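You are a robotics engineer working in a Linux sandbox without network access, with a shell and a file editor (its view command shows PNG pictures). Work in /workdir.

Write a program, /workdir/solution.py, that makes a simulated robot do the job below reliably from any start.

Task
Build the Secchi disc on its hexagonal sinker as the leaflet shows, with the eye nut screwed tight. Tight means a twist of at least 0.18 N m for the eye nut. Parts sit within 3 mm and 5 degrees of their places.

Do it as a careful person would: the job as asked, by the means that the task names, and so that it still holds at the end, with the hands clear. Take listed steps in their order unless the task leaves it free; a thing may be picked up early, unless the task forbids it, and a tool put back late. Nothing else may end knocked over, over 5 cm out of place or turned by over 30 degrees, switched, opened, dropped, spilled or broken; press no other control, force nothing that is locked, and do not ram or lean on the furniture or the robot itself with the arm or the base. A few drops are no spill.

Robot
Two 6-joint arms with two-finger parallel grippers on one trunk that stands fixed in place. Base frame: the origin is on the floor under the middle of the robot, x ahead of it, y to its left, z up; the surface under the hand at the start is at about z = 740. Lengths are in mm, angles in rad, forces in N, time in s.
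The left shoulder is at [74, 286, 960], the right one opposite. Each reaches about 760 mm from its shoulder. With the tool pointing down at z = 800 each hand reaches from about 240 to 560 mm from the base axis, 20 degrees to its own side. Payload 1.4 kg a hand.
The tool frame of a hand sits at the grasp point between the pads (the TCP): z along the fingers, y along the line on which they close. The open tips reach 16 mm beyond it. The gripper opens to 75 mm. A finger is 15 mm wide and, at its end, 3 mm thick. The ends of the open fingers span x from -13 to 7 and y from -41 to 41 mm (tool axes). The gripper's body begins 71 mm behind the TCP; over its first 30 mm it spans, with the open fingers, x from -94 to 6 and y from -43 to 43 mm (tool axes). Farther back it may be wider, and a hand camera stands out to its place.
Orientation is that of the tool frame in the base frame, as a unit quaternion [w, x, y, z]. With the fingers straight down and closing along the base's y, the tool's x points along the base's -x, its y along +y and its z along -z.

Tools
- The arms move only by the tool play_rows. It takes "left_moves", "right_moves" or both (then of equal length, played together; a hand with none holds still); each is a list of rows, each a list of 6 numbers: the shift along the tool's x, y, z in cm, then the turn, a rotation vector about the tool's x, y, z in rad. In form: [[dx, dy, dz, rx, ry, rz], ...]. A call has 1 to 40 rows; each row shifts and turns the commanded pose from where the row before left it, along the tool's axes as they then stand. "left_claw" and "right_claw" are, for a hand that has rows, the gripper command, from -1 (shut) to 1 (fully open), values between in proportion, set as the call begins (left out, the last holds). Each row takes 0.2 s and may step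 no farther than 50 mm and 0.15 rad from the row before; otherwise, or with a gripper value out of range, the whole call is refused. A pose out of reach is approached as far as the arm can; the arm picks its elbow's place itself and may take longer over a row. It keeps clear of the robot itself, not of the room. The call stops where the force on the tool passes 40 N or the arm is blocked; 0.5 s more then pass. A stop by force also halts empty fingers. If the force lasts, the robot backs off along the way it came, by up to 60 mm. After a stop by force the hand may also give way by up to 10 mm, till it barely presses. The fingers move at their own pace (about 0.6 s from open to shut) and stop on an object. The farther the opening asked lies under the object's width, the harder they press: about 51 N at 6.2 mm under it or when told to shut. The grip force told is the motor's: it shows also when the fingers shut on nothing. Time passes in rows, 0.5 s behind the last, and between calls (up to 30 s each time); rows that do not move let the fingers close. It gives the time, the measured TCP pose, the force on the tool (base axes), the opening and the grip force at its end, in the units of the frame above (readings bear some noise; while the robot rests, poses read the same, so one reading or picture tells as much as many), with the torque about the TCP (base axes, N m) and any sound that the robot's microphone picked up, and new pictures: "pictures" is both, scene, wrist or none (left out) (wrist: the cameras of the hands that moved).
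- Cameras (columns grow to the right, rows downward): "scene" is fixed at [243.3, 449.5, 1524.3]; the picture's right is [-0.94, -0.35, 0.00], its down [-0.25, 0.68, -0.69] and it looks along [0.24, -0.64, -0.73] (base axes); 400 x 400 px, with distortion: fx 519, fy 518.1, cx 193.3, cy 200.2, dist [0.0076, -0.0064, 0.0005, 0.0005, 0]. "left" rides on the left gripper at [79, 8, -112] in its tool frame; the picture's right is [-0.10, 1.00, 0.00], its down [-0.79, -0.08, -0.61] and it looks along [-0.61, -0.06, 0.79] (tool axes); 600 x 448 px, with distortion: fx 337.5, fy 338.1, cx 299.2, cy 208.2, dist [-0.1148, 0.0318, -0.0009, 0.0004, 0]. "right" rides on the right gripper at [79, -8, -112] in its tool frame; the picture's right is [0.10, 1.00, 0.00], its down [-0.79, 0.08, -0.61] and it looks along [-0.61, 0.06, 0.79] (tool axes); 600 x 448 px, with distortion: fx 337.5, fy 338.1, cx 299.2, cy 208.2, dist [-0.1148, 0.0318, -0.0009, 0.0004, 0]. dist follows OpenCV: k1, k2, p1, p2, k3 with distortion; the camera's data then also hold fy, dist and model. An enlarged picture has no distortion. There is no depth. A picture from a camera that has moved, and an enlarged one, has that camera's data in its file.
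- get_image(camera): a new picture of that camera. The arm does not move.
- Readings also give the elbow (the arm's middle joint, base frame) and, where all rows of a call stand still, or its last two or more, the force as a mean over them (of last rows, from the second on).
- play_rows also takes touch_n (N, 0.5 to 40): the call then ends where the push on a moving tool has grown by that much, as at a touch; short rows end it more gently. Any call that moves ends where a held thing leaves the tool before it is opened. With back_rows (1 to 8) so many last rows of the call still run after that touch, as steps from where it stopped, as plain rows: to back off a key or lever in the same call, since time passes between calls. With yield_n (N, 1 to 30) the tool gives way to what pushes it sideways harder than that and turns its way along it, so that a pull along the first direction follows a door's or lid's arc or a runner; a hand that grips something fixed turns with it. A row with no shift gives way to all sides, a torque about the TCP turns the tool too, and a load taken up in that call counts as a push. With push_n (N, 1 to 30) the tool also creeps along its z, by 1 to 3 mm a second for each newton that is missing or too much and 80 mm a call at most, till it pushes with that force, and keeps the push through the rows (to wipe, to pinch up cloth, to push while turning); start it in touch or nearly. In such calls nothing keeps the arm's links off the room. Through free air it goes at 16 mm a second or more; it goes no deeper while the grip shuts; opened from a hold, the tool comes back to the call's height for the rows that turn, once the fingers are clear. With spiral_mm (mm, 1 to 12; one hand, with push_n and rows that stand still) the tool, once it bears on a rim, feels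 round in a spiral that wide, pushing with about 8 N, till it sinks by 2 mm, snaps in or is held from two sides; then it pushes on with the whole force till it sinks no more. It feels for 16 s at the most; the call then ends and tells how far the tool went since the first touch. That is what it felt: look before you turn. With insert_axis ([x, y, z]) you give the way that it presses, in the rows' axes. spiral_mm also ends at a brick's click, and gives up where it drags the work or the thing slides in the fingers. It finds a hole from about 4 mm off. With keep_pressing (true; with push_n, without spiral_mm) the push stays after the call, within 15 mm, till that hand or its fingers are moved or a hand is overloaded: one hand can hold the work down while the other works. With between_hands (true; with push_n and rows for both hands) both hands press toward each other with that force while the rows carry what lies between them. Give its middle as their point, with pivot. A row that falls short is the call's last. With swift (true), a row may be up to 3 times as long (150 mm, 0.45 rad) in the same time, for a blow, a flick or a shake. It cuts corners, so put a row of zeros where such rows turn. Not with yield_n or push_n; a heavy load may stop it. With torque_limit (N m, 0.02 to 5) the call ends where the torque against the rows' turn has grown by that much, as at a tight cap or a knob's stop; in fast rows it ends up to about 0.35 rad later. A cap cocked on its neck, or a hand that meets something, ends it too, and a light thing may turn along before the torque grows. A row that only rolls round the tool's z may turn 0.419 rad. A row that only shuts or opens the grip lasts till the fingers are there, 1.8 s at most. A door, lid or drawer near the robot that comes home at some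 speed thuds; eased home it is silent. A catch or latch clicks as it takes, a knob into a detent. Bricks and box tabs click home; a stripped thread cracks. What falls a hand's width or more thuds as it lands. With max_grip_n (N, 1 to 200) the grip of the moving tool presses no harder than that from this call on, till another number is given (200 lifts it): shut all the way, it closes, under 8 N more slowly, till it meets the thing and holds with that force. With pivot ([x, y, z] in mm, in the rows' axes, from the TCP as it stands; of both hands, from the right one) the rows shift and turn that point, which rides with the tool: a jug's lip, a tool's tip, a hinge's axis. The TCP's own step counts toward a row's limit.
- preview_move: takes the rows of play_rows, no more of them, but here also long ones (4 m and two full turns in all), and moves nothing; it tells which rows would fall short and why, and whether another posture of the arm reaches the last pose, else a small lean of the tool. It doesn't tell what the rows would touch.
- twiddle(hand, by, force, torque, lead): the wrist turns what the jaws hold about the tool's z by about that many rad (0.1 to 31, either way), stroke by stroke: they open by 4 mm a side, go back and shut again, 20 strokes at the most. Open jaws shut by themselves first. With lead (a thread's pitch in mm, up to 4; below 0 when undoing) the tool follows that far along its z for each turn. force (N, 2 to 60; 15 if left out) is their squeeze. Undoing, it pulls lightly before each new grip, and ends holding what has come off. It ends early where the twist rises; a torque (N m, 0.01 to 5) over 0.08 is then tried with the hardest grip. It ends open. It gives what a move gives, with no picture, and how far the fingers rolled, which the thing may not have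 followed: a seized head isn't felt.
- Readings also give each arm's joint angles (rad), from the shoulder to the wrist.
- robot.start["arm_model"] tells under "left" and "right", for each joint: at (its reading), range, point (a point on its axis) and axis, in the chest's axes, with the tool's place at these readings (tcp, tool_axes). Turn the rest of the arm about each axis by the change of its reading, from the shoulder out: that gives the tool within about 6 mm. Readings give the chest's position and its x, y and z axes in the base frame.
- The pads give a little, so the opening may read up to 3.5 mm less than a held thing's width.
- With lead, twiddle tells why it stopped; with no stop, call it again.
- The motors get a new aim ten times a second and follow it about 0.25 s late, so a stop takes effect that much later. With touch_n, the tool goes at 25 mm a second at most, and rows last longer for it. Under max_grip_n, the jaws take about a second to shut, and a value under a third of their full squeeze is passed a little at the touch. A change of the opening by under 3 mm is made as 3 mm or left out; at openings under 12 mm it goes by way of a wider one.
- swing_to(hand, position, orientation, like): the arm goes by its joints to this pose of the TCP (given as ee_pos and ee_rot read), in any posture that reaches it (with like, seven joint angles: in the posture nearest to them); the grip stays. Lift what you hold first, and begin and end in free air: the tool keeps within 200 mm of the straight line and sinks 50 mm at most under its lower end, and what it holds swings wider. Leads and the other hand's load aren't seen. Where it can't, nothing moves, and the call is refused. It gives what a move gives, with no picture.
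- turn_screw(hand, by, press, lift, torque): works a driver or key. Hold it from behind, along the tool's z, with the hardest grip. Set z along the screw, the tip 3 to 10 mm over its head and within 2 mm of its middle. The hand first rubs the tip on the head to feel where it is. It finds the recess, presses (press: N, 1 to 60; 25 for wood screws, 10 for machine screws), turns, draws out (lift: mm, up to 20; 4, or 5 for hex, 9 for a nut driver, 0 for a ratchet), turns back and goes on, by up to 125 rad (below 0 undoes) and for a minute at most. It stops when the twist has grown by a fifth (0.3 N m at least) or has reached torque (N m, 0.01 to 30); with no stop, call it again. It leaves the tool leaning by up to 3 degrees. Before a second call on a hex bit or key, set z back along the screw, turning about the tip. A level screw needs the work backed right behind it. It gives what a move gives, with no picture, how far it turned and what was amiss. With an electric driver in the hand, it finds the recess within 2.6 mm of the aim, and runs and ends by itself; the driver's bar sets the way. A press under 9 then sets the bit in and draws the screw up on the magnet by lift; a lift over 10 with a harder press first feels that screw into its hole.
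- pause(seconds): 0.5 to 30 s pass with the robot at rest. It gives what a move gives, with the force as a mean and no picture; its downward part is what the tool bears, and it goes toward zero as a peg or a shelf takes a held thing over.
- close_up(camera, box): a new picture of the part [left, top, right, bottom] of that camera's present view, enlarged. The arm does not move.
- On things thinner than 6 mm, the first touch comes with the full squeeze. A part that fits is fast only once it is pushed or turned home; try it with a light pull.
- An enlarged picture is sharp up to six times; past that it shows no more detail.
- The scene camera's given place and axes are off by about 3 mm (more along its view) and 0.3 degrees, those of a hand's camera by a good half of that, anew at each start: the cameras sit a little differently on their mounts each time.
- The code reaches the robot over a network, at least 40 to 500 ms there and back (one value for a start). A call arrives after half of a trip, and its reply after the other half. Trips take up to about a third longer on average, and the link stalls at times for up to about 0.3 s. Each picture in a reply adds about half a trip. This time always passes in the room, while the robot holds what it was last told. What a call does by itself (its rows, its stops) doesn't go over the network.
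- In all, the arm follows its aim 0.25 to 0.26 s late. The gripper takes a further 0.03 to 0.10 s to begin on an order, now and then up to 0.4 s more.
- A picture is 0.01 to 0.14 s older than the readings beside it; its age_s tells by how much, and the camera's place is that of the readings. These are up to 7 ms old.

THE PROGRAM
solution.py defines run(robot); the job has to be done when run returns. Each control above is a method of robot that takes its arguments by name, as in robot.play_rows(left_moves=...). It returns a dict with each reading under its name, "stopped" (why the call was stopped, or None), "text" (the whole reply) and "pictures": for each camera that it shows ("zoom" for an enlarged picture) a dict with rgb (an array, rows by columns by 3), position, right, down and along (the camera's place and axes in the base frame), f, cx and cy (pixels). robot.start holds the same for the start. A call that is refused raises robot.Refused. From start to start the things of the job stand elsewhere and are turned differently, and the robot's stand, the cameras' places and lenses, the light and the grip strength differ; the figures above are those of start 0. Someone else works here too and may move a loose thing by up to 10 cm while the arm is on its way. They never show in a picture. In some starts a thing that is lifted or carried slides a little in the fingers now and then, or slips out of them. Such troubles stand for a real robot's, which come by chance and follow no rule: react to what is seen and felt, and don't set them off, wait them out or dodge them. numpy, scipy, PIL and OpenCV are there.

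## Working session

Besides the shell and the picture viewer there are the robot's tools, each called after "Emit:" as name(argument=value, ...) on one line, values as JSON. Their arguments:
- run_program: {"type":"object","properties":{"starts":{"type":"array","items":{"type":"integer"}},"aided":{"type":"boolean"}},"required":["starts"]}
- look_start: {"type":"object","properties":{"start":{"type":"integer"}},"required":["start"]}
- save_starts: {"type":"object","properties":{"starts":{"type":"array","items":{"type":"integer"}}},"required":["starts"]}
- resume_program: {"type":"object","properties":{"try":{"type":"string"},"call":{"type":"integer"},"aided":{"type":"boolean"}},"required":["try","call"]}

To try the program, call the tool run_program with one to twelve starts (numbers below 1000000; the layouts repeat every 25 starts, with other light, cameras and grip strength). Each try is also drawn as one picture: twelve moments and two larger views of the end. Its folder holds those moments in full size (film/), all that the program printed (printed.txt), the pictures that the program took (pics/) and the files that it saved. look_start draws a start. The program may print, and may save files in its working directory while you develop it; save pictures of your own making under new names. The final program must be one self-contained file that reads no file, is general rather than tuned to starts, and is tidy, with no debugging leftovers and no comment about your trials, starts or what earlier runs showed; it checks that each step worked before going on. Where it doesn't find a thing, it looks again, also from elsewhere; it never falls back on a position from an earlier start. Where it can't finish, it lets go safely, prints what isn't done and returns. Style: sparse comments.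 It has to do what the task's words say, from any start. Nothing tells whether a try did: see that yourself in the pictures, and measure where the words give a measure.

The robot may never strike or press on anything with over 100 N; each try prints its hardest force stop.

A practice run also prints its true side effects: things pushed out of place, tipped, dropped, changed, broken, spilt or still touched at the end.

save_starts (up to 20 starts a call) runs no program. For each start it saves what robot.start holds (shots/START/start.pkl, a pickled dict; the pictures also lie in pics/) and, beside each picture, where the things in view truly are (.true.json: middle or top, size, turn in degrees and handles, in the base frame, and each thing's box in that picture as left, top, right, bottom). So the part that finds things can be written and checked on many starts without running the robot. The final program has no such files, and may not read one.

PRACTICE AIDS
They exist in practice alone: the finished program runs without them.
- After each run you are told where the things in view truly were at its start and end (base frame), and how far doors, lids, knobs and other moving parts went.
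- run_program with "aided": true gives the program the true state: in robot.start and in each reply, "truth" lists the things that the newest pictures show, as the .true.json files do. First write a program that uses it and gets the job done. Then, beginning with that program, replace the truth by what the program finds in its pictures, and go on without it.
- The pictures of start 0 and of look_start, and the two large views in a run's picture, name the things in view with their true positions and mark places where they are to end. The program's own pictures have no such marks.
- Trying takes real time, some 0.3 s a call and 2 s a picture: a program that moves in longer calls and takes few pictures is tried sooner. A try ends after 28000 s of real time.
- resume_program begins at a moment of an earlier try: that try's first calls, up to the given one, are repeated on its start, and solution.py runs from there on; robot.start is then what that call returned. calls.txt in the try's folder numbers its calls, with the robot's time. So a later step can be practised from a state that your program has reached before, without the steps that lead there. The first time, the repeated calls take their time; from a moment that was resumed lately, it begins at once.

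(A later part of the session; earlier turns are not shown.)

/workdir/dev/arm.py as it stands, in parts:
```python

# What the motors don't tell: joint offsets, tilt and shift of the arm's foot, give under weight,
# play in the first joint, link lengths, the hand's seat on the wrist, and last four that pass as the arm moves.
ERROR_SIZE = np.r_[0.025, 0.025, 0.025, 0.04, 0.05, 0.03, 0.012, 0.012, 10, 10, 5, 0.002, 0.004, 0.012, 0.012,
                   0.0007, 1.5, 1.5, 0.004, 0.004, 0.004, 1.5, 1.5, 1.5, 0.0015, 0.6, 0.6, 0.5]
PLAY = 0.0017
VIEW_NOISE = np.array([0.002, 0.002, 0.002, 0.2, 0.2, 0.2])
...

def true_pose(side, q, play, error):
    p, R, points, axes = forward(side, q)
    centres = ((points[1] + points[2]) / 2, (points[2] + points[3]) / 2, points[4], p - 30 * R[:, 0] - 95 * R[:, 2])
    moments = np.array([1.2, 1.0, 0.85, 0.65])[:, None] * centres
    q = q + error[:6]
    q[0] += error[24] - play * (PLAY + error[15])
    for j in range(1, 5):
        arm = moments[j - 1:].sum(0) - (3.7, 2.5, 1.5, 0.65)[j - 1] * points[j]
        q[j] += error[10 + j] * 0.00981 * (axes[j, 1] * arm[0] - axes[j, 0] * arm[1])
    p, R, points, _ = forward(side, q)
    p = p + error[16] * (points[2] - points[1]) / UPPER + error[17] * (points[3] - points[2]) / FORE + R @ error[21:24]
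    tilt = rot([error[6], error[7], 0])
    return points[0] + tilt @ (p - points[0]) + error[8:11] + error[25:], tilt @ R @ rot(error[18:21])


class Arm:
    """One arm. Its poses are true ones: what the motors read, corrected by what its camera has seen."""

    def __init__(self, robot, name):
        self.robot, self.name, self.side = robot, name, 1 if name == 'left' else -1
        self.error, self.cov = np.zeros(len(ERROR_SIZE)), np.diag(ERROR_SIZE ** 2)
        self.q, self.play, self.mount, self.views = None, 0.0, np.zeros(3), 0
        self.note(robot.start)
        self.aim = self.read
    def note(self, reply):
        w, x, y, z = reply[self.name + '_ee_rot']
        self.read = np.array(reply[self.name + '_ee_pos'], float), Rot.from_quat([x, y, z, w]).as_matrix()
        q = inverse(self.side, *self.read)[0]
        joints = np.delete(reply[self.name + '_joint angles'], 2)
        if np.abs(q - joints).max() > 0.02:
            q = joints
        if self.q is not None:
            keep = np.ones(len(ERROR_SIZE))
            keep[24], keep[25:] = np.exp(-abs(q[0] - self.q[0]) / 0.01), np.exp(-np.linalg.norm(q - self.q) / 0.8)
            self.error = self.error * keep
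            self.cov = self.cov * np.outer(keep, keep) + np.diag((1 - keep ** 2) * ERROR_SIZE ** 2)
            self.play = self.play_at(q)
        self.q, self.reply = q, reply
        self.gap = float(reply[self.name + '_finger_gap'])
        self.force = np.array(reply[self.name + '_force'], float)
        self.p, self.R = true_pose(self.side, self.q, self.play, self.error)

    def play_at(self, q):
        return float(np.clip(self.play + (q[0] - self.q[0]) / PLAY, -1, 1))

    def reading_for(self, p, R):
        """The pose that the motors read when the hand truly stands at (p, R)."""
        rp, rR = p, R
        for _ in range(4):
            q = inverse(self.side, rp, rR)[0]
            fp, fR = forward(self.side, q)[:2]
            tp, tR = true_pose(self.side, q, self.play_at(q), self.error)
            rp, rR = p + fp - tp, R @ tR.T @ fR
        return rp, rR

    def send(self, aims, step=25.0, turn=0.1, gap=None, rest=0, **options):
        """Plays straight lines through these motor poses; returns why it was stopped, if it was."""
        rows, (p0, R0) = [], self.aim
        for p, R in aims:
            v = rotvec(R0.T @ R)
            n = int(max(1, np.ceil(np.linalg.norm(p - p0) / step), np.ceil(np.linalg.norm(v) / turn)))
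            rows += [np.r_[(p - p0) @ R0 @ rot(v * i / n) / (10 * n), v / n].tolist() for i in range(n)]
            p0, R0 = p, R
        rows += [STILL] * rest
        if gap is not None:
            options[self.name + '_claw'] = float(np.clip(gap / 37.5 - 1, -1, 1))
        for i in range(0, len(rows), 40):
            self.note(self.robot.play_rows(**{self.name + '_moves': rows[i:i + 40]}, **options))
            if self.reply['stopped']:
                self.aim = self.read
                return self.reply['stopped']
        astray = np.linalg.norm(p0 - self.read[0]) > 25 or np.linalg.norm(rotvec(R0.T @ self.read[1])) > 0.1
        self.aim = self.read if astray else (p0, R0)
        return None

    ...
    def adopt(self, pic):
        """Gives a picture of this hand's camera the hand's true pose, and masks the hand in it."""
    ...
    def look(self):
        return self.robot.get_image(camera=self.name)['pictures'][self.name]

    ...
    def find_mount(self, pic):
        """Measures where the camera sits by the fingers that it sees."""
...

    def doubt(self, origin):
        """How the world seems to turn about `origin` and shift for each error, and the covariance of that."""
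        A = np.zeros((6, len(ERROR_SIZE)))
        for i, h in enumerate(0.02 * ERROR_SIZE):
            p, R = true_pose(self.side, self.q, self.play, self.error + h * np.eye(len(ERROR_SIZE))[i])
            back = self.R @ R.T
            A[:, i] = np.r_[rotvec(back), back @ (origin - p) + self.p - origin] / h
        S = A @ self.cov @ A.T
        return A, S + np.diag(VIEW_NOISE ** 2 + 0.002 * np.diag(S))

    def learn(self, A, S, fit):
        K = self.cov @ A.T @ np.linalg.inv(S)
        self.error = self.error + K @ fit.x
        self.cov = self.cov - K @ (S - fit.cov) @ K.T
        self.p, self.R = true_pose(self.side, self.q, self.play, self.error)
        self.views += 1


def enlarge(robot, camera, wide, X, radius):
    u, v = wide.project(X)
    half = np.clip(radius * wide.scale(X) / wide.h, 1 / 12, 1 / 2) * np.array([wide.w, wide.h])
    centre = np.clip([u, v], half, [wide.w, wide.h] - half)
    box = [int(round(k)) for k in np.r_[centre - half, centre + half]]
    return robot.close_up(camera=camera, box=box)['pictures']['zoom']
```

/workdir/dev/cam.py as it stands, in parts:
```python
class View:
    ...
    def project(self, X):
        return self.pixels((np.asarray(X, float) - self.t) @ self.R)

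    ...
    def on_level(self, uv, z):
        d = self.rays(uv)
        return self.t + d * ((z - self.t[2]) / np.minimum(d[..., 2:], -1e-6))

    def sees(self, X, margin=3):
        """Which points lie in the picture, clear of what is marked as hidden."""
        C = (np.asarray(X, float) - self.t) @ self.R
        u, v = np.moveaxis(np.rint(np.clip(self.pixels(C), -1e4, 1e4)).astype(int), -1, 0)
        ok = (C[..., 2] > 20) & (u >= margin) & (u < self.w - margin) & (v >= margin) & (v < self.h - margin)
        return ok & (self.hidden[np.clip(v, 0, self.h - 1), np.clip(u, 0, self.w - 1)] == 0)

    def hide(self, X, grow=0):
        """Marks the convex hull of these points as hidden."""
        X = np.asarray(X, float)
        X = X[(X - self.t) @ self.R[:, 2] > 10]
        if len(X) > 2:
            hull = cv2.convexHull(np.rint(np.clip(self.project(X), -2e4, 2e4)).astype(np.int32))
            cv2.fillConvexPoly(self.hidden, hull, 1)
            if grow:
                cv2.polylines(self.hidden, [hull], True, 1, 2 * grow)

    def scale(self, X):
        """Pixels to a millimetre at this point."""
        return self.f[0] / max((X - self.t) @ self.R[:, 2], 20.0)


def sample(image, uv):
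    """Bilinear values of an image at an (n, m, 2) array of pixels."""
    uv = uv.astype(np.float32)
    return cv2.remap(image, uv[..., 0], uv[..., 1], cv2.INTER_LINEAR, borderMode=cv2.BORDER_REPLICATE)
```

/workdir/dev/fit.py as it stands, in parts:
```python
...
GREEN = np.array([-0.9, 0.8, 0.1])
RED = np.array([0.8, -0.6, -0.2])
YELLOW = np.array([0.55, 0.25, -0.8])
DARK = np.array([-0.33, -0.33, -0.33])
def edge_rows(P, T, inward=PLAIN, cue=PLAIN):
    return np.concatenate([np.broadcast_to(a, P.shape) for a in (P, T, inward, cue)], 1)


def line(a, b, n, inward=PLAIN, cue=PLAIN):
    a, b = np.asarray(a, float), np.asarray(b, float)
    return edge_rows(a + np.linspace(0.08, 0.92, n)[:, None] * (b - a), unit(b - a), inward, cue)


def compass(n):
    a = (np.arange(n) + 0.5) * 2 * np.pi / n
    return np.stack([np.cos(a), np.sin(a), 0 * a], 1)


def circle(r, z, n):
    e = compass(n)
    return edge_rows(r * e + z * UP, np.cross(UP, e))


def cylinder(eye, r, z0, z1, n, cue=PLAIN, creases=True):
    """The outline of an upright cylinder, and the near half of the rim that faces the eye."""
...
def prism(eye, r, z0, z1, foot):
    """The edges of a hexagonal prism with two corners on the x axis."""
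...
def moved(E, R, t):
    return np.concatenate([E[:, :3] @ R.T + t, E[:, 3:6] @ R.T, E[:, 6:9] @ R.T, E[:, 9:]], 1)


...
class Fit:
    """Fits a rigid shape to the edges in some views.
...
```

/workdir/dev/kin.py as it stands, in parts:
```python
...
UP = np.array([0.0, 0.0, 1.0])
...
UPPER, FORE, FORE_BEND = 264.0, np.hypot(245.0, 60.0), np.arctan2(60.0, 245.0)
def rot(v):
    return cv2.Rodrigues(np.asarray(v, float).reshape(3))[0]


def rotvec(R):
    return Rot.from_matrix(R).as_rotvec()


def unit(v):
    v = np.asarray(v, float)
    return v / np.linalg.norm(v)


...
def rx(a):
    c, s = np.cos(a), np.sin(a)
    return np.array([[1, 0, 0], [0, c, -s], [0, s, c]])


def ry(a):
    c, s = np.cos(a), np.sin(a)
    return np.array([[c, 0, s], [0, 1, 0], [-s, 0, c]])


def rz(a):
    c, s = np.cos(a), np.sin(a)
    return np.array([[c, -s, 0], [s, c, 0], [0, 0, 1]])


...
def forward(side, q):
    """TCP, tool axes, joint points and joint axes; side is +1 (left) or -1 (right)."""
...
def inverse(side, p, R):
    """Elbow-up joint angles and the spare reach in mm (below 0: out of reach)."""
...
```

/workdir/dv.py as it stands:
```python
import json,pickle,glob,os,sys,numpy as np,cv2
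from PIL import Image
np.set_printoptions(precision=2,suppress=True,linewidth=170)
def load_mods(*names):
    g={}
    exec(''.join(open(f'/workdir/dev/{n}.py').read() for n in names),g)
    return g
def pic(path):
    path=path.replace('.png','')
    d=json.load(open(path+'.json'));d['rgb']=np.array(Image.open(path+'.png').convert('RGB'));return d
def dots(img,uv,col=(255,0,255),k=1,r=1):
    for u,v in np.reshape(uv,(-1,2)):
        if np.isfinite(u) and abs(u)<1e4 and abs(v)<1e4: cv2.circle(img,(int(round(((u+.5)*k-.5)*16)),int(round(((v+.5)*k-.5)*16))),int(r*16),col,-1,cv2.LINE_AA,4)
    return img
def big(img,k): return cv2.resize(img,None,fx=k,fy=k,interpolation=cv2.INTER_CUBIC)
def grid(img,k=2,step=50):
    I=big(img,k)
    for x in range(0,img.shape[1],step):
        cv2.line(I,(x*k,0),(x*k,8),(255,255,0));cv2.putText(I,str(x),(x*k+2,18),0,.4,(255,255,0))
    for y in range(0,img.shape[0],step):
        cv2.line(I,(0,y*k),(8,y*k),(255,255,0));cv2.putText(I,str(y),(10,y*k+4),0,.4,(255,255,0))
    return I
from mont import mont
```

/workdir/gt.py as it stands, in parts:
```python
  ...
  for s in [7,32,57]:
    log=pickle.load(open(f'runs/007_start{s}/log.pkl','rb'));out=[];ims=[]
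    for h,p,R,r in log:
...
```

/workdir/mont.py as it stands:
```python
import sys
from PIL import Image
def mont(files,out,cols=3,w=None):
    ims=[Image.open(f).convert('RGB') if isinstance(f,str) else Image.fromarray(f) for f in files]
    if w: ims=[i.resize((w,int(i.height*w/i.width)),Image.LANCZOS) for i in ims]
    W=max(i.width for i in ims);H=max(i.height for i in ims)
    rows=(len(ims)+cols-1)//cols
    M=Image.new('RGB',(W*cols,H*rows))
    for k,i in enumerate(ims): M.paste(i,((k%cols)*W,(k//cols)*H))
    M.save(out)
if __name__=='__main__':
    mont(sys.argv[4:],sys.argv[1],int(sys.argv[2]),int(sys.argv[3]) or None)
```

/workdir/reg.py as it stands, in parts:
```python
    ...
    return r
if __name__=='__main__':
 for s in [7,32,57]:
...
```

View /workdir/m.png

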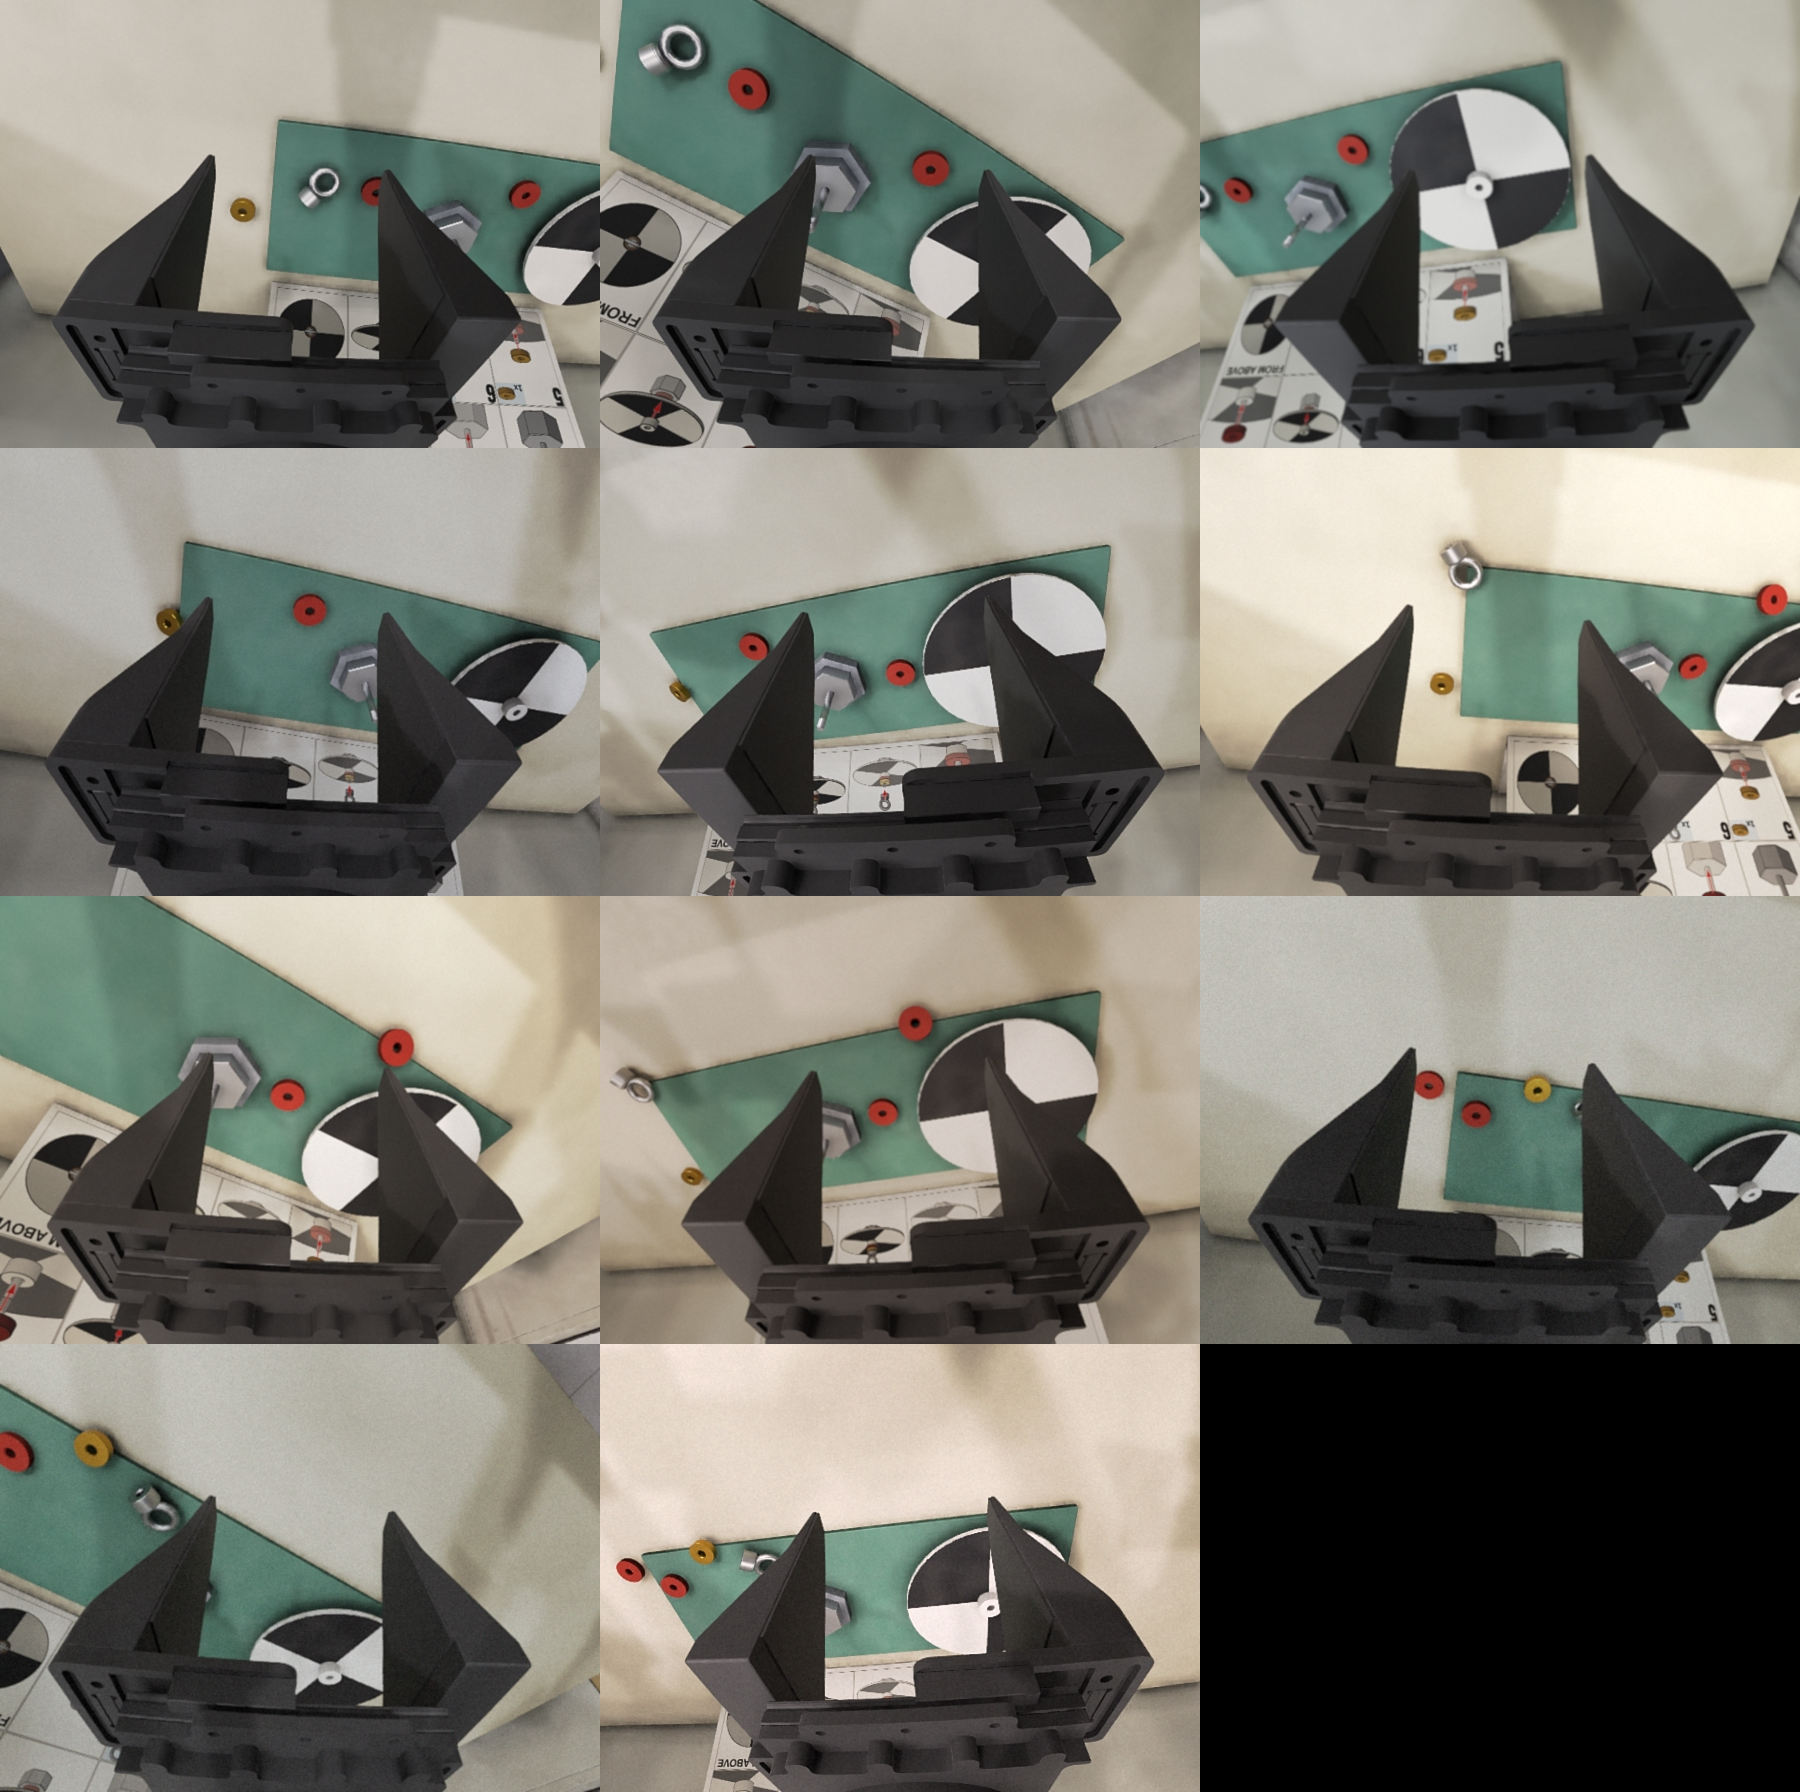

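```bash
cd /workdir; mkdir -p old && cp -r dev old/dev1
python3 - <<'E'
import re
s=open('dev/fit.py').read()
s+='''

def search(view, shape, poses, span):
    """Slides the shape over the picture by up to `span` mm in each pose; gives (merit, R, t, new pixel of t), best first."""
    k = min(1.0, 1.3 / view.scale(poses[0][1]))
    small = cv2.resize(view.smooth, None, fx=k, fy=k, interpolation=cv2.INTER_AREA)
    gx, gy = (cv2.Sobel(small, cv2.CV_32F, *d) / 8 for d in ((1, 0), (0, 1)))
    field = (np.square(gx + 1j * gy).sum(2) / ((gx * gx + gy * gy).sum(2) + 60))
    field = cv2.GaussianBlur(np.dstack([field.real, field.imag]).astype(np.float32), (0, 0), 1.0)
    n = int(np.ceil(span * k * view.scale(poses[0][1]) / 1.5))
    shifts = 1.5 * np.mgrid[-n:n + 1, -n:n + 1].reshape(2, -1).T
    out = []
    for R, t in poses:
        E = moved(shape((view.t - t) @ R), R, t)
        E = E[view.sees(E[:, :3])]
        if len(E) > 12:
            uv = view.project(E[:, :3])
            along = (view.project(E[:, :3] + 0.1 * E[:, 3:6]) - uv) @ [1, 1j]
            across = -np.square(along / np.maximum(np.abs(along), 1e-9))
            seen = sample(field, (uv + 0.5) * k - 0.5 + shifts[:, None])
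            merit = (seen[..., 0] @ across.real + seen[..., 1] @ across.imag) / (len(E) + 10)
            out.append((merit.max(), R, t, view.project(t) + shifts[merit.argmax()] / k))
    return sorted(out, key=lambda item: -item[0])
'''
open('dev/fit.py','w').write(s)
E
cat > dev/shapes.py <<'E'


# Places count from the foot of the sinker's socket, in the board's axes: x toward the leaflet, y toward the stand.
BOARD_TOP, TABLE, LEAFLET_X, LEAFLET_SLOPE = 748.0, -8.0, 120.0, 0.48
BOARD_AT, BOARD_HALF = np.array([0.0, 50.0, 0.0]), np.array([105.0, 265.0])
STAND_AT, STAND_R, STAND_H, PIN_H = np.array([0.0, 210.0, 0.0]), 30.0, 16.0, 26.0
SOCKET_R, SOCKET_H, HEX_R, HEX_H, STUD_R, STUD_H = 39.3, 14.0, 28.9, 30.0, 3.9, 87.0
FINGER_BACK = np.array([(22.5, -47.0), (11.1, -20.0), (7.2, -10.0), (5.6, 0.0), (3.1, 13.7)])
FINGER_SLANT = np.array([(-46.1, -42.0), (-17.9, 0.0), (-5.9, 14.0)])
FINGER_CORNER, CAMERA_AT = np.array([6.0, 0.0, 16.0]), np.array([79.0, 0.0, -112.0])


def finger_edges(gap):
    out = []
    for s in (-1, 1):
        back = [(6, s * (gap / 2 + y), z) for y, z in FINGER_BACK]
        slant = [(x, s * gap / 2, z) for x, z in FINGER_SLANT]
        out += [line(a, b, n, [0, -s, 0], DARK) for a, b, n in zip(back, back[1:], (12, 4, 5, 7))]
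        out += [line(a, b, n, [0, s, 0], DARK) for a, b, n in zip(slant, slant[1:], (12, 7))]
        out.append(line((6, s * (gap / 2 + 1.8), 15.2), (6, s * (gap / 2 + 0.6), 15.2), 2, -UP, DARK))
    return np.concatenate(out)


def hand_hulls(gap):
    """Convex pieces that cover what a hand's camera sees of the hand, in tool axes."""
    hulls = [[(x, y, z) for x in (-94, 8) for y in (-64, 64) for z in (-60, -100)]]
    for s in (-1, 1):
        for part in (((6, 0, 16), (6, 3, 16), (-6, 0, 16), (-26, 0, -10), (6, 7.5, -10), (6, 0, -10)),
                     ((-26, 0, -10), (6, 7.5, -10), (6, 0, -10), (-70, 0, -70), (6, 26, -52), (6, 26, -70), (6, 0, -70))):
            hulls.append([(x, s * (gap / 2 + y), z) for x, y, z in part])
    return [np.array(h, float) for h in hulls]


@lru_cache(None)
def hand_balls(gap):
    """Rows of x, y, z and radius that outline the hand, in tool axes; the fingers' have no radius."""
    out = []
    for z in (16, 12, 8, 4, 0, -5, -10, -17, -25, -35, -47, -58):
        thick, front = np.interp(z, *FINGER_BACK.T[::-1]), np.interp(z, *FINGER_SLANT.T[::-1])
        for x in np.linspace(front, 6, 5):
            out += [(x, s * (gap / 2 + y), z, 0) for s in (-1, 1) for y in (0, np.interp(x, (front, 6), (3, thick)))]
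    out += [(x, y, -76, 14) for x in (-80, -56, -32, -8) for y in (-52, -26, 0, 26, 52)]
    out += [(x, 0, -110, 12) for x in (15, 32, 50)]
    return np.array(out + [(*CAMERA_AT, 28), (-44, 0, -130, 50), (-44, 0, -190, 60)], float)


def column_depth(P, r, z0, z1, flat=None):
    """Signed distance to an upright cylinder, or to a column whose sideways distance is `flat`."""
    a = np.hypot(P[..., 0], P[..., 1]) - r if flat is None else flat
    b = np.abs(P[..., 2] - (z0 + z1) / 2) - (z1 - z0) / 2
    return np.minimum(np.maximum(a, b), 0) + np.hypot(np.maximum(a, 0), np.maximum(b, 0))


def off_board(P):
    return (np.abs(P[..., :2] - BOARD_AT[:2]) - BOARD_HALF).max(-1)


def floor_depth(P):
    return np.minimum(P[..., 2] - TABLE, column_depth(P, 0, -50, 0, off_board(P)))


def fixture_depth(P):
    across = np.abs(P @ compass(6).T).max(-1)
    leaflet = (LEAFLET_X + LEAFLET_SLOPE * (P[..., 2] - TABLE) - P[..., 0]) / np.hypot(1, LEAFLET_SLOPE)
    return np.min([column_depth(P, 0, -20, SOCKET_H, across - 0.866 * SOCKET_R), column_depth(P, 0, 0, HEX_H, across - 0.866 * HEX_R),
                   column_depth(P, STUD_R, 0, STUD_H), column_depth(P - STAND_AT, STAND_R, -20, STAND_H),
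                   column_depth(P - STAND_AT, 4, 0, PIN_H), leaflet], 0)


def drum(r, z0, z1, n=16):
    return np.concatenate([r * compass(n) + z * UP for z in (z0, z1)])


def board_edges(eye):
    V = [BOARD_AT + np.r_[BOARD_HALF * k, 0] for k in ((1, 1), (-1, 1), (-1, -1), (1, -1), (1, 1))]
    out = []
    for a, b in zip(V, V[1:]):
        inward = np.cross(UP, unit(b - a))
        shift = 0.4 * inward + (-7.3 if inward @ (eye - a) < 0 else -0.6) * UP
        out.append(line(a + shift, b + shift, int(np.linalg.norm(b - a) / 6), inward, GREEN))
    return np.concatenate(out)


def stud_edges(eye, z0):
    side = unit(np.cross(UP, eye)) * STUD_R
    return np.concatenate([line(s * side + z0 * UP, s * side + (STUD_H - 2) * UP, 16) for s in (-1, 1)])


def sinker_edges(eye):
    return np.concatenate([prism(eye, SOCKET_R, 0, SOCKET_H, True), prism(eye, HEX_R, SOCKET_H, HEX_H - 0.3, False)])
E
cat > dev/parts.py <<'E'


class Part:
    """A part with its pose (R, t); t is None while its place isn't known. Its z is the axis of its hole."""
    R, t = np.eye(3), None

    def distance(self, P):
        return self.depth((P - self.t) @ self.R)

    def outline(self):
        return self.skin @ self.R.T + self.t

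    def grasps(self, plain):
        """Axes (y: closing, z: up), middle, depth of the finger corners under it, and width of each grasp."""
        return [(self.R @ rz(a), self.t, self.bite, self.width) for a in np.radians(np.arange(0, 360, 10))]


class Ring(Part):
    def __init__(self, name, r, height, cue, force):
        self.name, self.r, self.height, self.cue, self.force = name, r, height, cue, force
        self.foot, self.width, self.bite, self.size = height / 2, 2 * r, height / 2 - 1.2, r + 2
        self.skin = drum(r, -self.foot, self.foot)

    def edges(self, eye):
        top = self.foot if eye[2] > 0 else -self.foot
        return np.concatenate([cylinder(eye, self.r, -self.foot, self.foot, 48, self.cue), circle(HOLE_R, top, 12)])

    def depth(self, P):
        return column_depth(P, self.r, -self.foot, self.foot)

    def rests(self, X):
        """The ways that it may lie at X, a point on the surface under it."""
        poses = [(np.eye(3), X + self.foot * UP)]
        if X[2] < 1 and -8 < off_board(X) < self.r + 8:
            poses += [(rot(0.38 * e), np.r_[X[:2], 1.5]) for e in compass(8) @ rz(np.pi / 8)]
        return poses

    def signs(self, view):
        r, g, b = np.moveaxis(view.smooth + 8, -1, 0)
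        return (g < 0.56 * r) & (b > 0.62 * g) if self.cue is RED else (b < 0.55 * g) & (g < 1.05 * r) & (g > 0.5 * r)


class Disc(Part):
    name, r, plate, hub, height, foot, force = 'disc', 100.0, 5.0, 14.0, 20.0, 12.5, 200
    width, bite, size = 2 * hub, 5.0, 105.0
    face = plate - foot
    skin = np.concatenate([drum(r, -foot, face, 40), drum(r / 2, -foot, face), drum(hub, -foot, height - foot)])

    def edges(self, eye):
        out = [cylinder(eye, self.r, -self.foot, self.face, 90, creases=False), cylinder(eye, self.hub, self.face, self.height - self.foot, 24)]
        for i in range(4 if eye[2] > self.face + 15 else 0):
            A = rz(i * np.pi / 2)
            out.append(line(A @ [22, 0, self.face], A @ [self.r, 0, self.face], 10, A @ [0, (-1) ** i, 0], DARK))
        return np.concatenate(out)

    def depth(self, P):
        return np.minimum(column_depth(P, self.r, -self.foot, self.face), column_depth(P, self.hub, -self.foot, self.height - self.foot))

    def crossing(self, eye, D):
        """How many times D lies from the eye to the disc's face, infinite where the ray misses it."""
        eye, D = (eye - self.t) @ self.R, D @ self.R
        k = (self.face - 2 - eye[2]) / np.where(np.abs(D[..., 2]) < 1e-9, 1e-9, D[..., 2])
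        hit = eye + k[..., None] * D
        return np.where((k > 0) & (np.hypot(hit[..., 0], hit[..., 1]) < self.r + 3), k, np.inf)

    def signs(self, view):
        return view.smooth.max(2) < 0.38 * np.percentile(view.smooth[..., 1], 90)


class Nut(Part):
    """The origin is the middle of its eye, which lies in its x-z plane."""
    name, boss, boss_h, foot, eye_r, wire, force = 'eye nut', 12.0, 12.8, 31.0, 13.8, 3.95, 30
    width, bite, size, height = 2 * (eye_r + wire), 6.0, 34.0, foot + eye_r + wire
    skin = np.concatenate([drum(boss, -foot, boss_h - foot), drum(eye_r + wire - 1, 1 - wire, wire - 1)[:, [0, 2, 1]]])

    def edges(self, eye):
        e = compass(40)[:, [0, 2, 1]]
        C, T = self.eye_r * e, np.cross([0, 1, 0], e)
        out = np.cross(T, eye - C)
        out /= np.linalg.norm(out, axis=1)[:, None]
        E = np.concatenate([edge_rows(C + self.wire * out, T, -out), edge_rows(C - self.wire * out, T, out),
                            cylinder(eye, self.boss, -self.foot, self.boss_h - self.foot, 40)])
        toward = eye - E[:, :3]
        toward /= np.linalg.norm(toward, axis=1)[:, None]
        return E[self.depth(E[:, None, :3] + np.arange(0, 42, 2.0)[:, None] * toward[:, None]).min(1) > -0.75]

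    def depth(self, P):
        wire = np.hypot(np.hypot(P[..., 0], P[..., 2]) - self.eye_r, P[..., 1]) - self.wire
        return np.minimum(wire, column_depth(P, self.boss, -self.foot, self.boss_h + 1.4 - self.foot))

    def rests(self, X):
        poses = [(rz(a) @ rx(1.815), X + rz(a) @ [0, -9, 7.3]) for a in np.radians(np.arange(0, 360, 10))]
        return poses + [(rz(a), X + self.foot * UP) for a in np.radians(np.arange(0, 180, 20))]

    def signs(self, view):
        grey = np.log(view.smooth.mean(2) + 25)
        return np.hypot(cv2.Sobel(grey, cv2.CV_32F, 1, 0), cv2.Sobel(grey, cv2.CV_32F, 0, 1)) > 0.42

    def grasps(self, plain):
        """Across the eye, so that the boss can swing down; unless `plain`, also aslant and end to end."""
        holds = [(self.R @ ry(a)[:, 0], self.t, self.width) for a in ((0,) if plain else (0, -0.3, 0.3, -0.6, 0.6))]
        if not plain and abs(self.R[2, 2]) < 0.5:
            holds.append((unit(self.R[:, 2] * [1, 1, 0]), self.t - 8 * self.R[:, 2] * [1, 1, 0], self.height + 1))
        out = []
        for y, middle, width in holds:
            z = unit(UP - y * y[2])
            out += [(np.stack([np.cross(s * y, z), s * y, z], 1), middle, self.bite, width) for s in (-1, 1)]
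        return out
E
sed -i 's/^SOCKET_R, SOCKET_H, HEX_R, HEX_H, STUD_R, STUD_H = .*/SOCKET_R, SOCKET_H, HEX_R, HEX_H, STUD_R, STUD_H, HOLE_R = 39.3, 14.0, 28.9, 30.0, 3.9, 87.0, 5.2/' dev/shapes.py
sed -i '1i from functools import lru_cache\n' dev/kin.py
python3 - <<'E'
s=open('dev/arm.py').read()
s=s.replace('''# What the motors don't tell: joint offsets, tilt and shift of the arm's foot, give under weight,
# play in the first joint, link lengths, the hand's seat on the wrist, and last four that pass as the arm moves.
ERROR_SIZE = np.r_[0.025, 0.025, 0.025, 0.04, 0.05, 0.03, 0.012, 0.012, 10, 10, 5, 0.002, 0.004, 0.012, 0.012,
                   0.0007, 1.5, 1.5, 0.004, 0.004, 0.004, 1.5, 1.5, 1.5, 0.0015, 0.6, 0.6, 0.5]
''','''# What the motors don't tell: joint offsets, tilt and height of the arm's foot, give under weight, play in the first joint,
# link lengths, the hand's seat on the wrist, four errors that pass as the arm moves, and the board's place and turn.
ERROR_SIZE = np.r_[0.002, 0.025, 0.025, 0.04, 0.05, 0.03, 0.012, 0.012, 6, 0.002, 0.004, 0.012, 0.012, 0.0007,
                   1.5, 1.5, 0.004, 0.004, 0.004, 1.5, 1.5, 1.5, 0.0015, 0.6, 0.6, 0.5, 30, 30, 0.06]
BOARD = slice(26, 29)
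''')
a=s.index('def true_pose');b=s.index('class Arm')
s=s[:a]+'''def true_pose(side, q, play, error):
    """The tool's pose in the board's axes."""
    p, R, points, axes = forward(side, q)
    centres = ((points[1] + points[2]) / 2, (points[2] + points[3]) / 2, points[4], p - 30 * R[:, 0] - 95 * R[:, 2])
    moments = np.array([1.2, 1.0, 0.85, 0.65])[:, None] * centres
    q = q + error[:6]
    q[0] += error[22] - play * (PLAY + error[13])
    for j in range(1, 5):
        arm = moments[j - 1:].sum(0) - (3.7, 2.5, 1.5, 0.65)[j - 1] * points[j]
        q[j] += error[8 + j] * 0.00981 * (axes[j, 1] * arm[0] - axes[j, 0] * arm[1])
    p, R, points, _ = forward(side, q)
    p = p + error[14] * (points[2] - points[1]) / UPPER + error[15] * (points[3] - points[2]) / FORE + R @ error[19:22]
    tilt, (x, y, turn) = rot([error[6], error[7], 0]), error[BOARD]
    p = points[0] + tilt @ (p - points[0]) + error[23:26] - [x, y, BOARD_TOP - error[8]]
    return rz(-turn) @ p, rz(-turn) @ tilt @ R @ rot(error[16:19])


'''+s[b:]
s=s.replace("keep[24], keep[25:] =","keep[22], keep[23:26] =")
a=s.index('    def reading_for');b=s.index('    def send')
s=s[:a]+'''    def to_base(self, p, R):
        x, y, turn = self.error[BOARD]
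        return rz(turn) @ p + [x, y, BOARD_TOP], rz(turn) @ R

    def reading_for(self, p, R, rounds=4):
        """The pose that the motors read when the hand truly stands at (p, R)."""
        rp, rR = p, R = self.to_base(p, R)
        for _ in range(rounds):
            q = inverse(self.side, rp, rR)[0]
            fp, fR = forward(self.side, q)[:2]
            tp, tR = self.to_base(*true_pose(self.side, q, self.play_at(q), self.error))
            rp, rR = p + fp - tp, R @ tR.T @ fR
        return rp, rR

'''+s[b:]
a=s.index('    def doubt');b=s.index('def enlarge')
s=s[:a]+'''    def doubt(self, origin):
        """How the world seems to turn about `origin` and shift for each error, and the covariance of that."""
        A = np.zeros((6, len(ERROR_SIZE)))
        for i, h in enumerate(0.02 * ERROR_SIZE):
            p, R = true_pose(self.side, self.q, self.play, self.error + h * np.eye(len(ERROR_SIZE))[i])
            back = self.R @ R.T
            A[:, i] = np.r_[rotvec(back), back @ (origin - p) + self.p - origin] / h
        S = A @ self.cov @ A.T
        return A, S + np.diag(VIEW_NOISE ** 2 + 0.002 * np.diag(S))

    def learn(self, A, S, fit):
        K = self.cov @ A.T @ np.linalg.inv(S)
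        self.cov = self.cov - K @ (S - fit.cov) @ K.T
        self.correct(self.error + K @ fit.x)
        self.views += 1

    def correct(self, error):
        self.error = error
        self.p, self.R = true_pose(self.side, self.q, self.play, error)

    def assume_board(self, place):
        """Takes this for the board's rough place and turn."""
        self.cov[BOARD, BOARD] += np.diag(ERROR_SIZE[BOARD] ** 2) * (self.views > 0)
        self.correct(np.r_[self.error[:BOARD.start], place])


'''+s[b:]
open('dev/arm.py','w').write(s)
E
cat > dev/bench.py <<'E'


def green_votes(view, step):
    """Rays on a grid over the picture, each with +1 where it meets green and -1 elsewhere."""
    v, u = np.mgrid[3:view.h:step, 3:view.w:step].reshape(2, -1)
    r, g, _ = view.smooth[v, u].T
    rays = view.rays(np.stack([u, v], 1))
    keep = (view.hidden[v, u] == 0) & (rays[:, 2] < -0.2)
    return rays[keep], np.where(g - r > 0.17 * (g + 15), 1.0, -1.0)[keep]


class Bench:
    """What is where: the loose parts, and the stack on the sinker."""

    def __init__(self):
        self.cushions = [Ring('cushion', 16.0, 8.0, RED, 20) for _ in range(2)]
        self.disc, self.collar, self.nut = Disc(), Ring('collar', 14.0, 9.0, YELLOW, 30), Nut()
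        self.disc.t = STAND_AT + (STAND_H + Disc.foot) * UP
        self.parts = [self.disc, *self.cushions, self.collar, self.nut]
        self.stack, self.held = [], None

    def top(self):
        return HEX_H + sum(part.height for part in self.stack if part is not self.nut)

    def loose(self):
        return [part for part in self.parts if part not in self.stack and part is not self.held]

    def room(self, P, but=None):
        """The distance from these points to all but the table and the board."""
        others = [part.distance(P) for part in self.parts if part.t is not None and part not in (but, self.held)]
        return np.min([fixture_depth(P)] + others, 0)

    def landmarks(self, eye):
        E, disc = np.concatenate([board_edges(eye), sinker_edges(eye), stud_edges(eye, self.top())]), self.disc
        if self.nut in self.stack:
            E = E[E[:, 2] < self.top()]
        if disc.t is None:
            return E
        E = E[disc.crossing(eye, E[:, :3] - eye) > 1]
        return E if disc is self.held else np.concatenate([E, moved(disc.edges((eye - disc.t) @ disc.R), disc.R, disc.t)])

    def green_depth(self, eye, rays):
        """How far inside the board's open green each ray lands."""
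        def level(z):
            return eye + rays * ((z - eye[..., 2:]) / np.minimum(rays[..., 2:], -1e-3))
        depth = np.minimum(-off_board(level(-2)), np.linalg.norm(level(9)[..., :2], axis=-1) - 38)
        if self.disc.t is None:
            return depth
        return np.minimum(depth, np.linalg.norm((level(self.disc.t[2] + Disc.face) - self.disc.t)[..., :2], axis=-1) - Disc.r)

    def guess_board(self, arm, pic):
        """Lays the board on the green in a picture, wherever and however turned that is."""
        view = arm.adopt(pic)
        rays, vote = green_votes(view, 14)
        if (vote > 0).sum() < 25:
            return False
        hits = view.t - rays[vote > 0] * (view.t[2] / rays[vote > 0, 2:])
        shifts = np.median(hits, 0) + np.mgrid[-240:241:20, -240:241:20, 0:1].reshape(3, -1).T
        found = []
        for turn in np.radians(np.arange(-80, 81, 8)):
            merit = np.tanh(self.green_depth(((view.t - shifts) @ rz(turn))[:, None], rays @ rz(turn)) / 15) @ vote
            found.append((merit.max(), turn, *shifts[merit.argmax()]))
        _, turn, *shift = max(found)
        arm.assume_board(np.r_[arm.to_base(np.array(shift), np.eye(3))[0][:2], arm.error[BOARD][2] + turn])
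        return True

    def rough_fit(self, view, S):
        """The turn and shift, of covariance S, that lay the board on the green in a picture."""
        rays, vote = green_votes(view, 7)
        L = np.linalg.cholesky(S)

        def cost(z, soft):
            x = L @ z
            R = rot(x[:3])
            return z @ z - 0.25 * soft ** -0.5 * vote @ np.tanh(self.green_depth((view.t - x[3:]) @ R, rays @ R) / soft)
        z = np.zeros(6)
        for soft in (15, 4):
            z = minimize(cost, z, args=(soft,), method='L-BFGS-B', options=dict(eps=1e-3, maxiter=40)).x
        return L @ z

    def calibrate(self, arm, pic):
        """Corrects the arm's pose by the board's edges in a picture of its camera; tells if they were found."""
        view = self.view(arm, pic)
        A, S = arm.doubt(np.zeros(3))
        start, reaches = None, (4, 3, 2, 1.5, 1)
        if np.sqrt(np.diag(S))[3:].max() > 4:
            start, reaches = self.rough_fit(view, S), (9, 7, 5, 4, 3, 2, 1.5, 1)
        fit = Fit([view], self.landmarks, np.eye(3), np.zeros(3), S, reaches, start)
        log('cal', arm.name, np.degrees(fit.x[:3]), fit.x[3:], np.sqrt(np.diag(S))[3:], round(fit.support, 2), fit.count)  # dbg
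        if fit.support < 0.4 or fit.count < 40:
            return False
        arm.learn(A, S, fit)
        return True

    def view(self, arm, pic):
        view = arm.adopt(pic)
        if self.held is not None:
            view.hide(self.held.outline(), 4)
        return view

    def signs(self, view, part):
        """Where the picture looks like this part, apart from what other things account for."""
        signs = part.signs(view).astype(np.uint8)
        known = [drum(SOCKET_R + 2, -1, SOCKET_H), drum(HEX_R + 2, 0, HEX_H + 1), drum(STUD_R + 2, 0, STUD_H + 2)]
        known += [other.outline() for other in self.parts if other.t is not None and other not in (part, self.disc)]
        if part is self.nut:
            known.append(drum(STAND_R + 3, 0, PIN_H) + STAND_AT)
            if self.disc.t is not None:
                known.append(drum(Disc.hub + 2, Disc.face, Disc.height - Disc.foot) @ self.disc.R.T + self.disc.t)
            E = self.landmarks(view.t)
            for P, T in zip(E[:, :3], E[:, 3:6]):
                if view.sees(P, -20):
                    ends = np.rint(view.project([P - 22 * T, P + 22 * T])).astype(int)
                    cv2.line(signs, tuple(ends[0]), tuple(ends[1]), 0, int(5 + 5 * view.scale(P)))
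        for X in known:
            view.hide(X, 3, signs, 0)
        return signs * (cv2.dilate(view.hidden, np.ones((7, 7))) == 0)

    def surface(self, view, uv, lift):
        """The point of the disc, board or table under what is seen at uv, `lift` mm above it."""
        ray = view.rays(uv)
        k = np.inf if self.disc.t is None or self.disc is self.held else self.disc.crossing(view.t - lift * UP, ray)
        if k < np.inf:
            return view.t + k * ray - (lift - 2) * UP
        X = view.on_level(uv, lift)
        return view.on_level(uv, lift + (TABLE if off_board(X) > 0 else 0)) - lift * UP

    def spots(self, view, part):
        """The likeliest pixels of a part in a picture."""
        grid = np.mgrid[-330:LEAFLET_X - 6:2, -520:460:2, 4:5][..., 0].transpose(1, 2, 0)
        uv = view.project(grid)
        level = sample(self.signs(view, part).astype(np.float32), uv) * view.sees(grid)
        level = cv2.GaussianBlur(level, (0, 0), part.size / 5)
        peaks = np.argwhere((level == cv2.dilate(level, np.ones((21, 21)))) & (level > 0.1))
        return [uv[i, j] for i, j in sorted(peaks, key=lambda ij: -level[tuple(ij)])[:3]]

    def identify(self, view, part, X):
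        """Looks for a part round the point X of the surface; gives the best fit, if any."""
        fits = []
        for _, R, t, uv in search(view, part.edges, part.rests(X), 16)[:4]:
            fits.append(Fit([view], part.edges, R, view.on_level(uv, t[2]), [0.1, 0.1, 0.1, 3, 3, 2.5], (3, 2, 1.5, 1, 0.7)))
        return max(fits, key=lambda fit: fit.support, default=None)
E
python3 - <<'E'
s=open('/workdir/dev/cam.py').read()
a=s.index('    def hide');b=s.index('    def scale')
s=s[:a]+'''    def hide(self, X, grow=0, mask=None, value=1):
        """Marks the convex hull of these points as hidden, or paints it into another mask."""
        X, mask = np.asarray(X, float), self.hidden if mask is None else mask
        X = X[(X - self.t) @ self.R[:, 2] > 10]
        if len(X) > 2:
            hull = cv2.convexHull(np.rint(np.clip(self.project(X), -2e4, 2e4)).astype(np.int32))
            cv2.fillConvexPoly(mask, hull, value)
            if grow:
                cv2.polylines(mask, [hull], True, value, 2 * grow)

'''+s[b:]
open('/workdir/dev/cam.py','w').write(s)
E
cat > off.py <<'E'
# offline test of board finding and part spotting on survey logs
import sys,time,types
from dv import *
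g=load_mods('kin','cam','fit','shapes','parts','arm','bench');globals().update(g)
V='-v' in sys.argv
g['log']=(lambda *a:print('    ',*a)) if V else (lambda *a:None)
def truths(s):
    T={}
    for f in glob.glob(f'shots/{s%25}/pics/*.true.json'):
        d=json.load(open(f));d=d['things'] if isinstance(d,dict) else d
        for t in d: T[(t['name'],tuple(t['centre']))]=t
    T=list(T.values());S=np.array([t for t in T if 'quartered' in t['name']][0]['centre'])-[0,210,26]
    return T,S
def runone(d):
    s=int(d.split('start')[1]);log=pickle.load(open(d+'/log.pkl','rb'));T,S=truths(s)
    rb=types.SimpleNamespace(start=log[0][1]);B=Bench();arms={h:Arm(rb,h) for h in ('left','right')}
    sup=[round(a.find_mount(rb.start['pictures'][h]),2) for h,a in arms.items()]
    out=[];t0=time.time();res=[]
    for tag,r in log:
        if tag not in arms: continue
        a=arms[tag];a.note(r);p=r['pictures'][tag]
        if not a.views: B.guess_board(a,p);g0=a.error[-3:]-[S[0],S[1],0]
        ok=B.calibrate(a,p) and B.calibrate(a,p);res.append((ok,np.round(g0,2).tolist()))
        v=B.view(a,p);I=v.rgb.copy()
        for part in B.loose():
            if part.t is not None: continue
            for uv in B.spots(v,part):
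                X=B.surface(v,uv,8);f=B.identify(v,part,X);dots(I,uv,(255,0,255),r=3)
                if f is None: continue
                tt=[t for t in T if part.name in t['name']]
                c=f.t-(6*f.R[:,2] if part is B.nut else 0)
                e=min([(np.linalg.norm(c+S-t['centre']),i) for i,t in enumerate(tt)] or [(99,0)])
                res.append(f"{part.name[:3]}:{f.support:.2f}/{e[0]:.0f}")
                if f.support>.6:
                    part.R,part.t=f.R,f.t
                    dots(I,v.project(moved(part.edges((v.t-f.t)@f.R),f.R,f.t)[:,:3]),(255,255,0),r=.6);break
        dots(I,v.project(B.landmarks(v.t)[:,:3]),(0,255,255),r=.6);out.append(I)
    print(s,sup,res,[p.name for p in B.parts if p.t is None],round(time.time()-t0,1),flush=True)
    return out
if __name__=='__main__':
    ds=sorted(glob.glob('runs/01[56]_start1??'));sel=[int(a) for a in sys.argv[1:] if a.isdigit()]
    if sel: ds=[d for d in ds if int(d.split('start')[1]) in sel]
    ims=sum([runone(d) for d in ds],[])
    if sel: mont(ims,'m.png',3)
E
nproc; python3 off.py -v 100 105
```

```text
2Traceback (most recent call last):
  File "/workdir/off.py", line 43, in <module>
    ims=sum([runone(d) for d in ds],[])
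             ~~~~~~^^^
  File "/workdir/off.py", line 21, in runone
    a=arms[tag];a.note(r);p=r['pictures'][tag]
                ~~~~~~^^^
  File "<string>", line 561, in note
KeyError: 'right_ee_rot'
```

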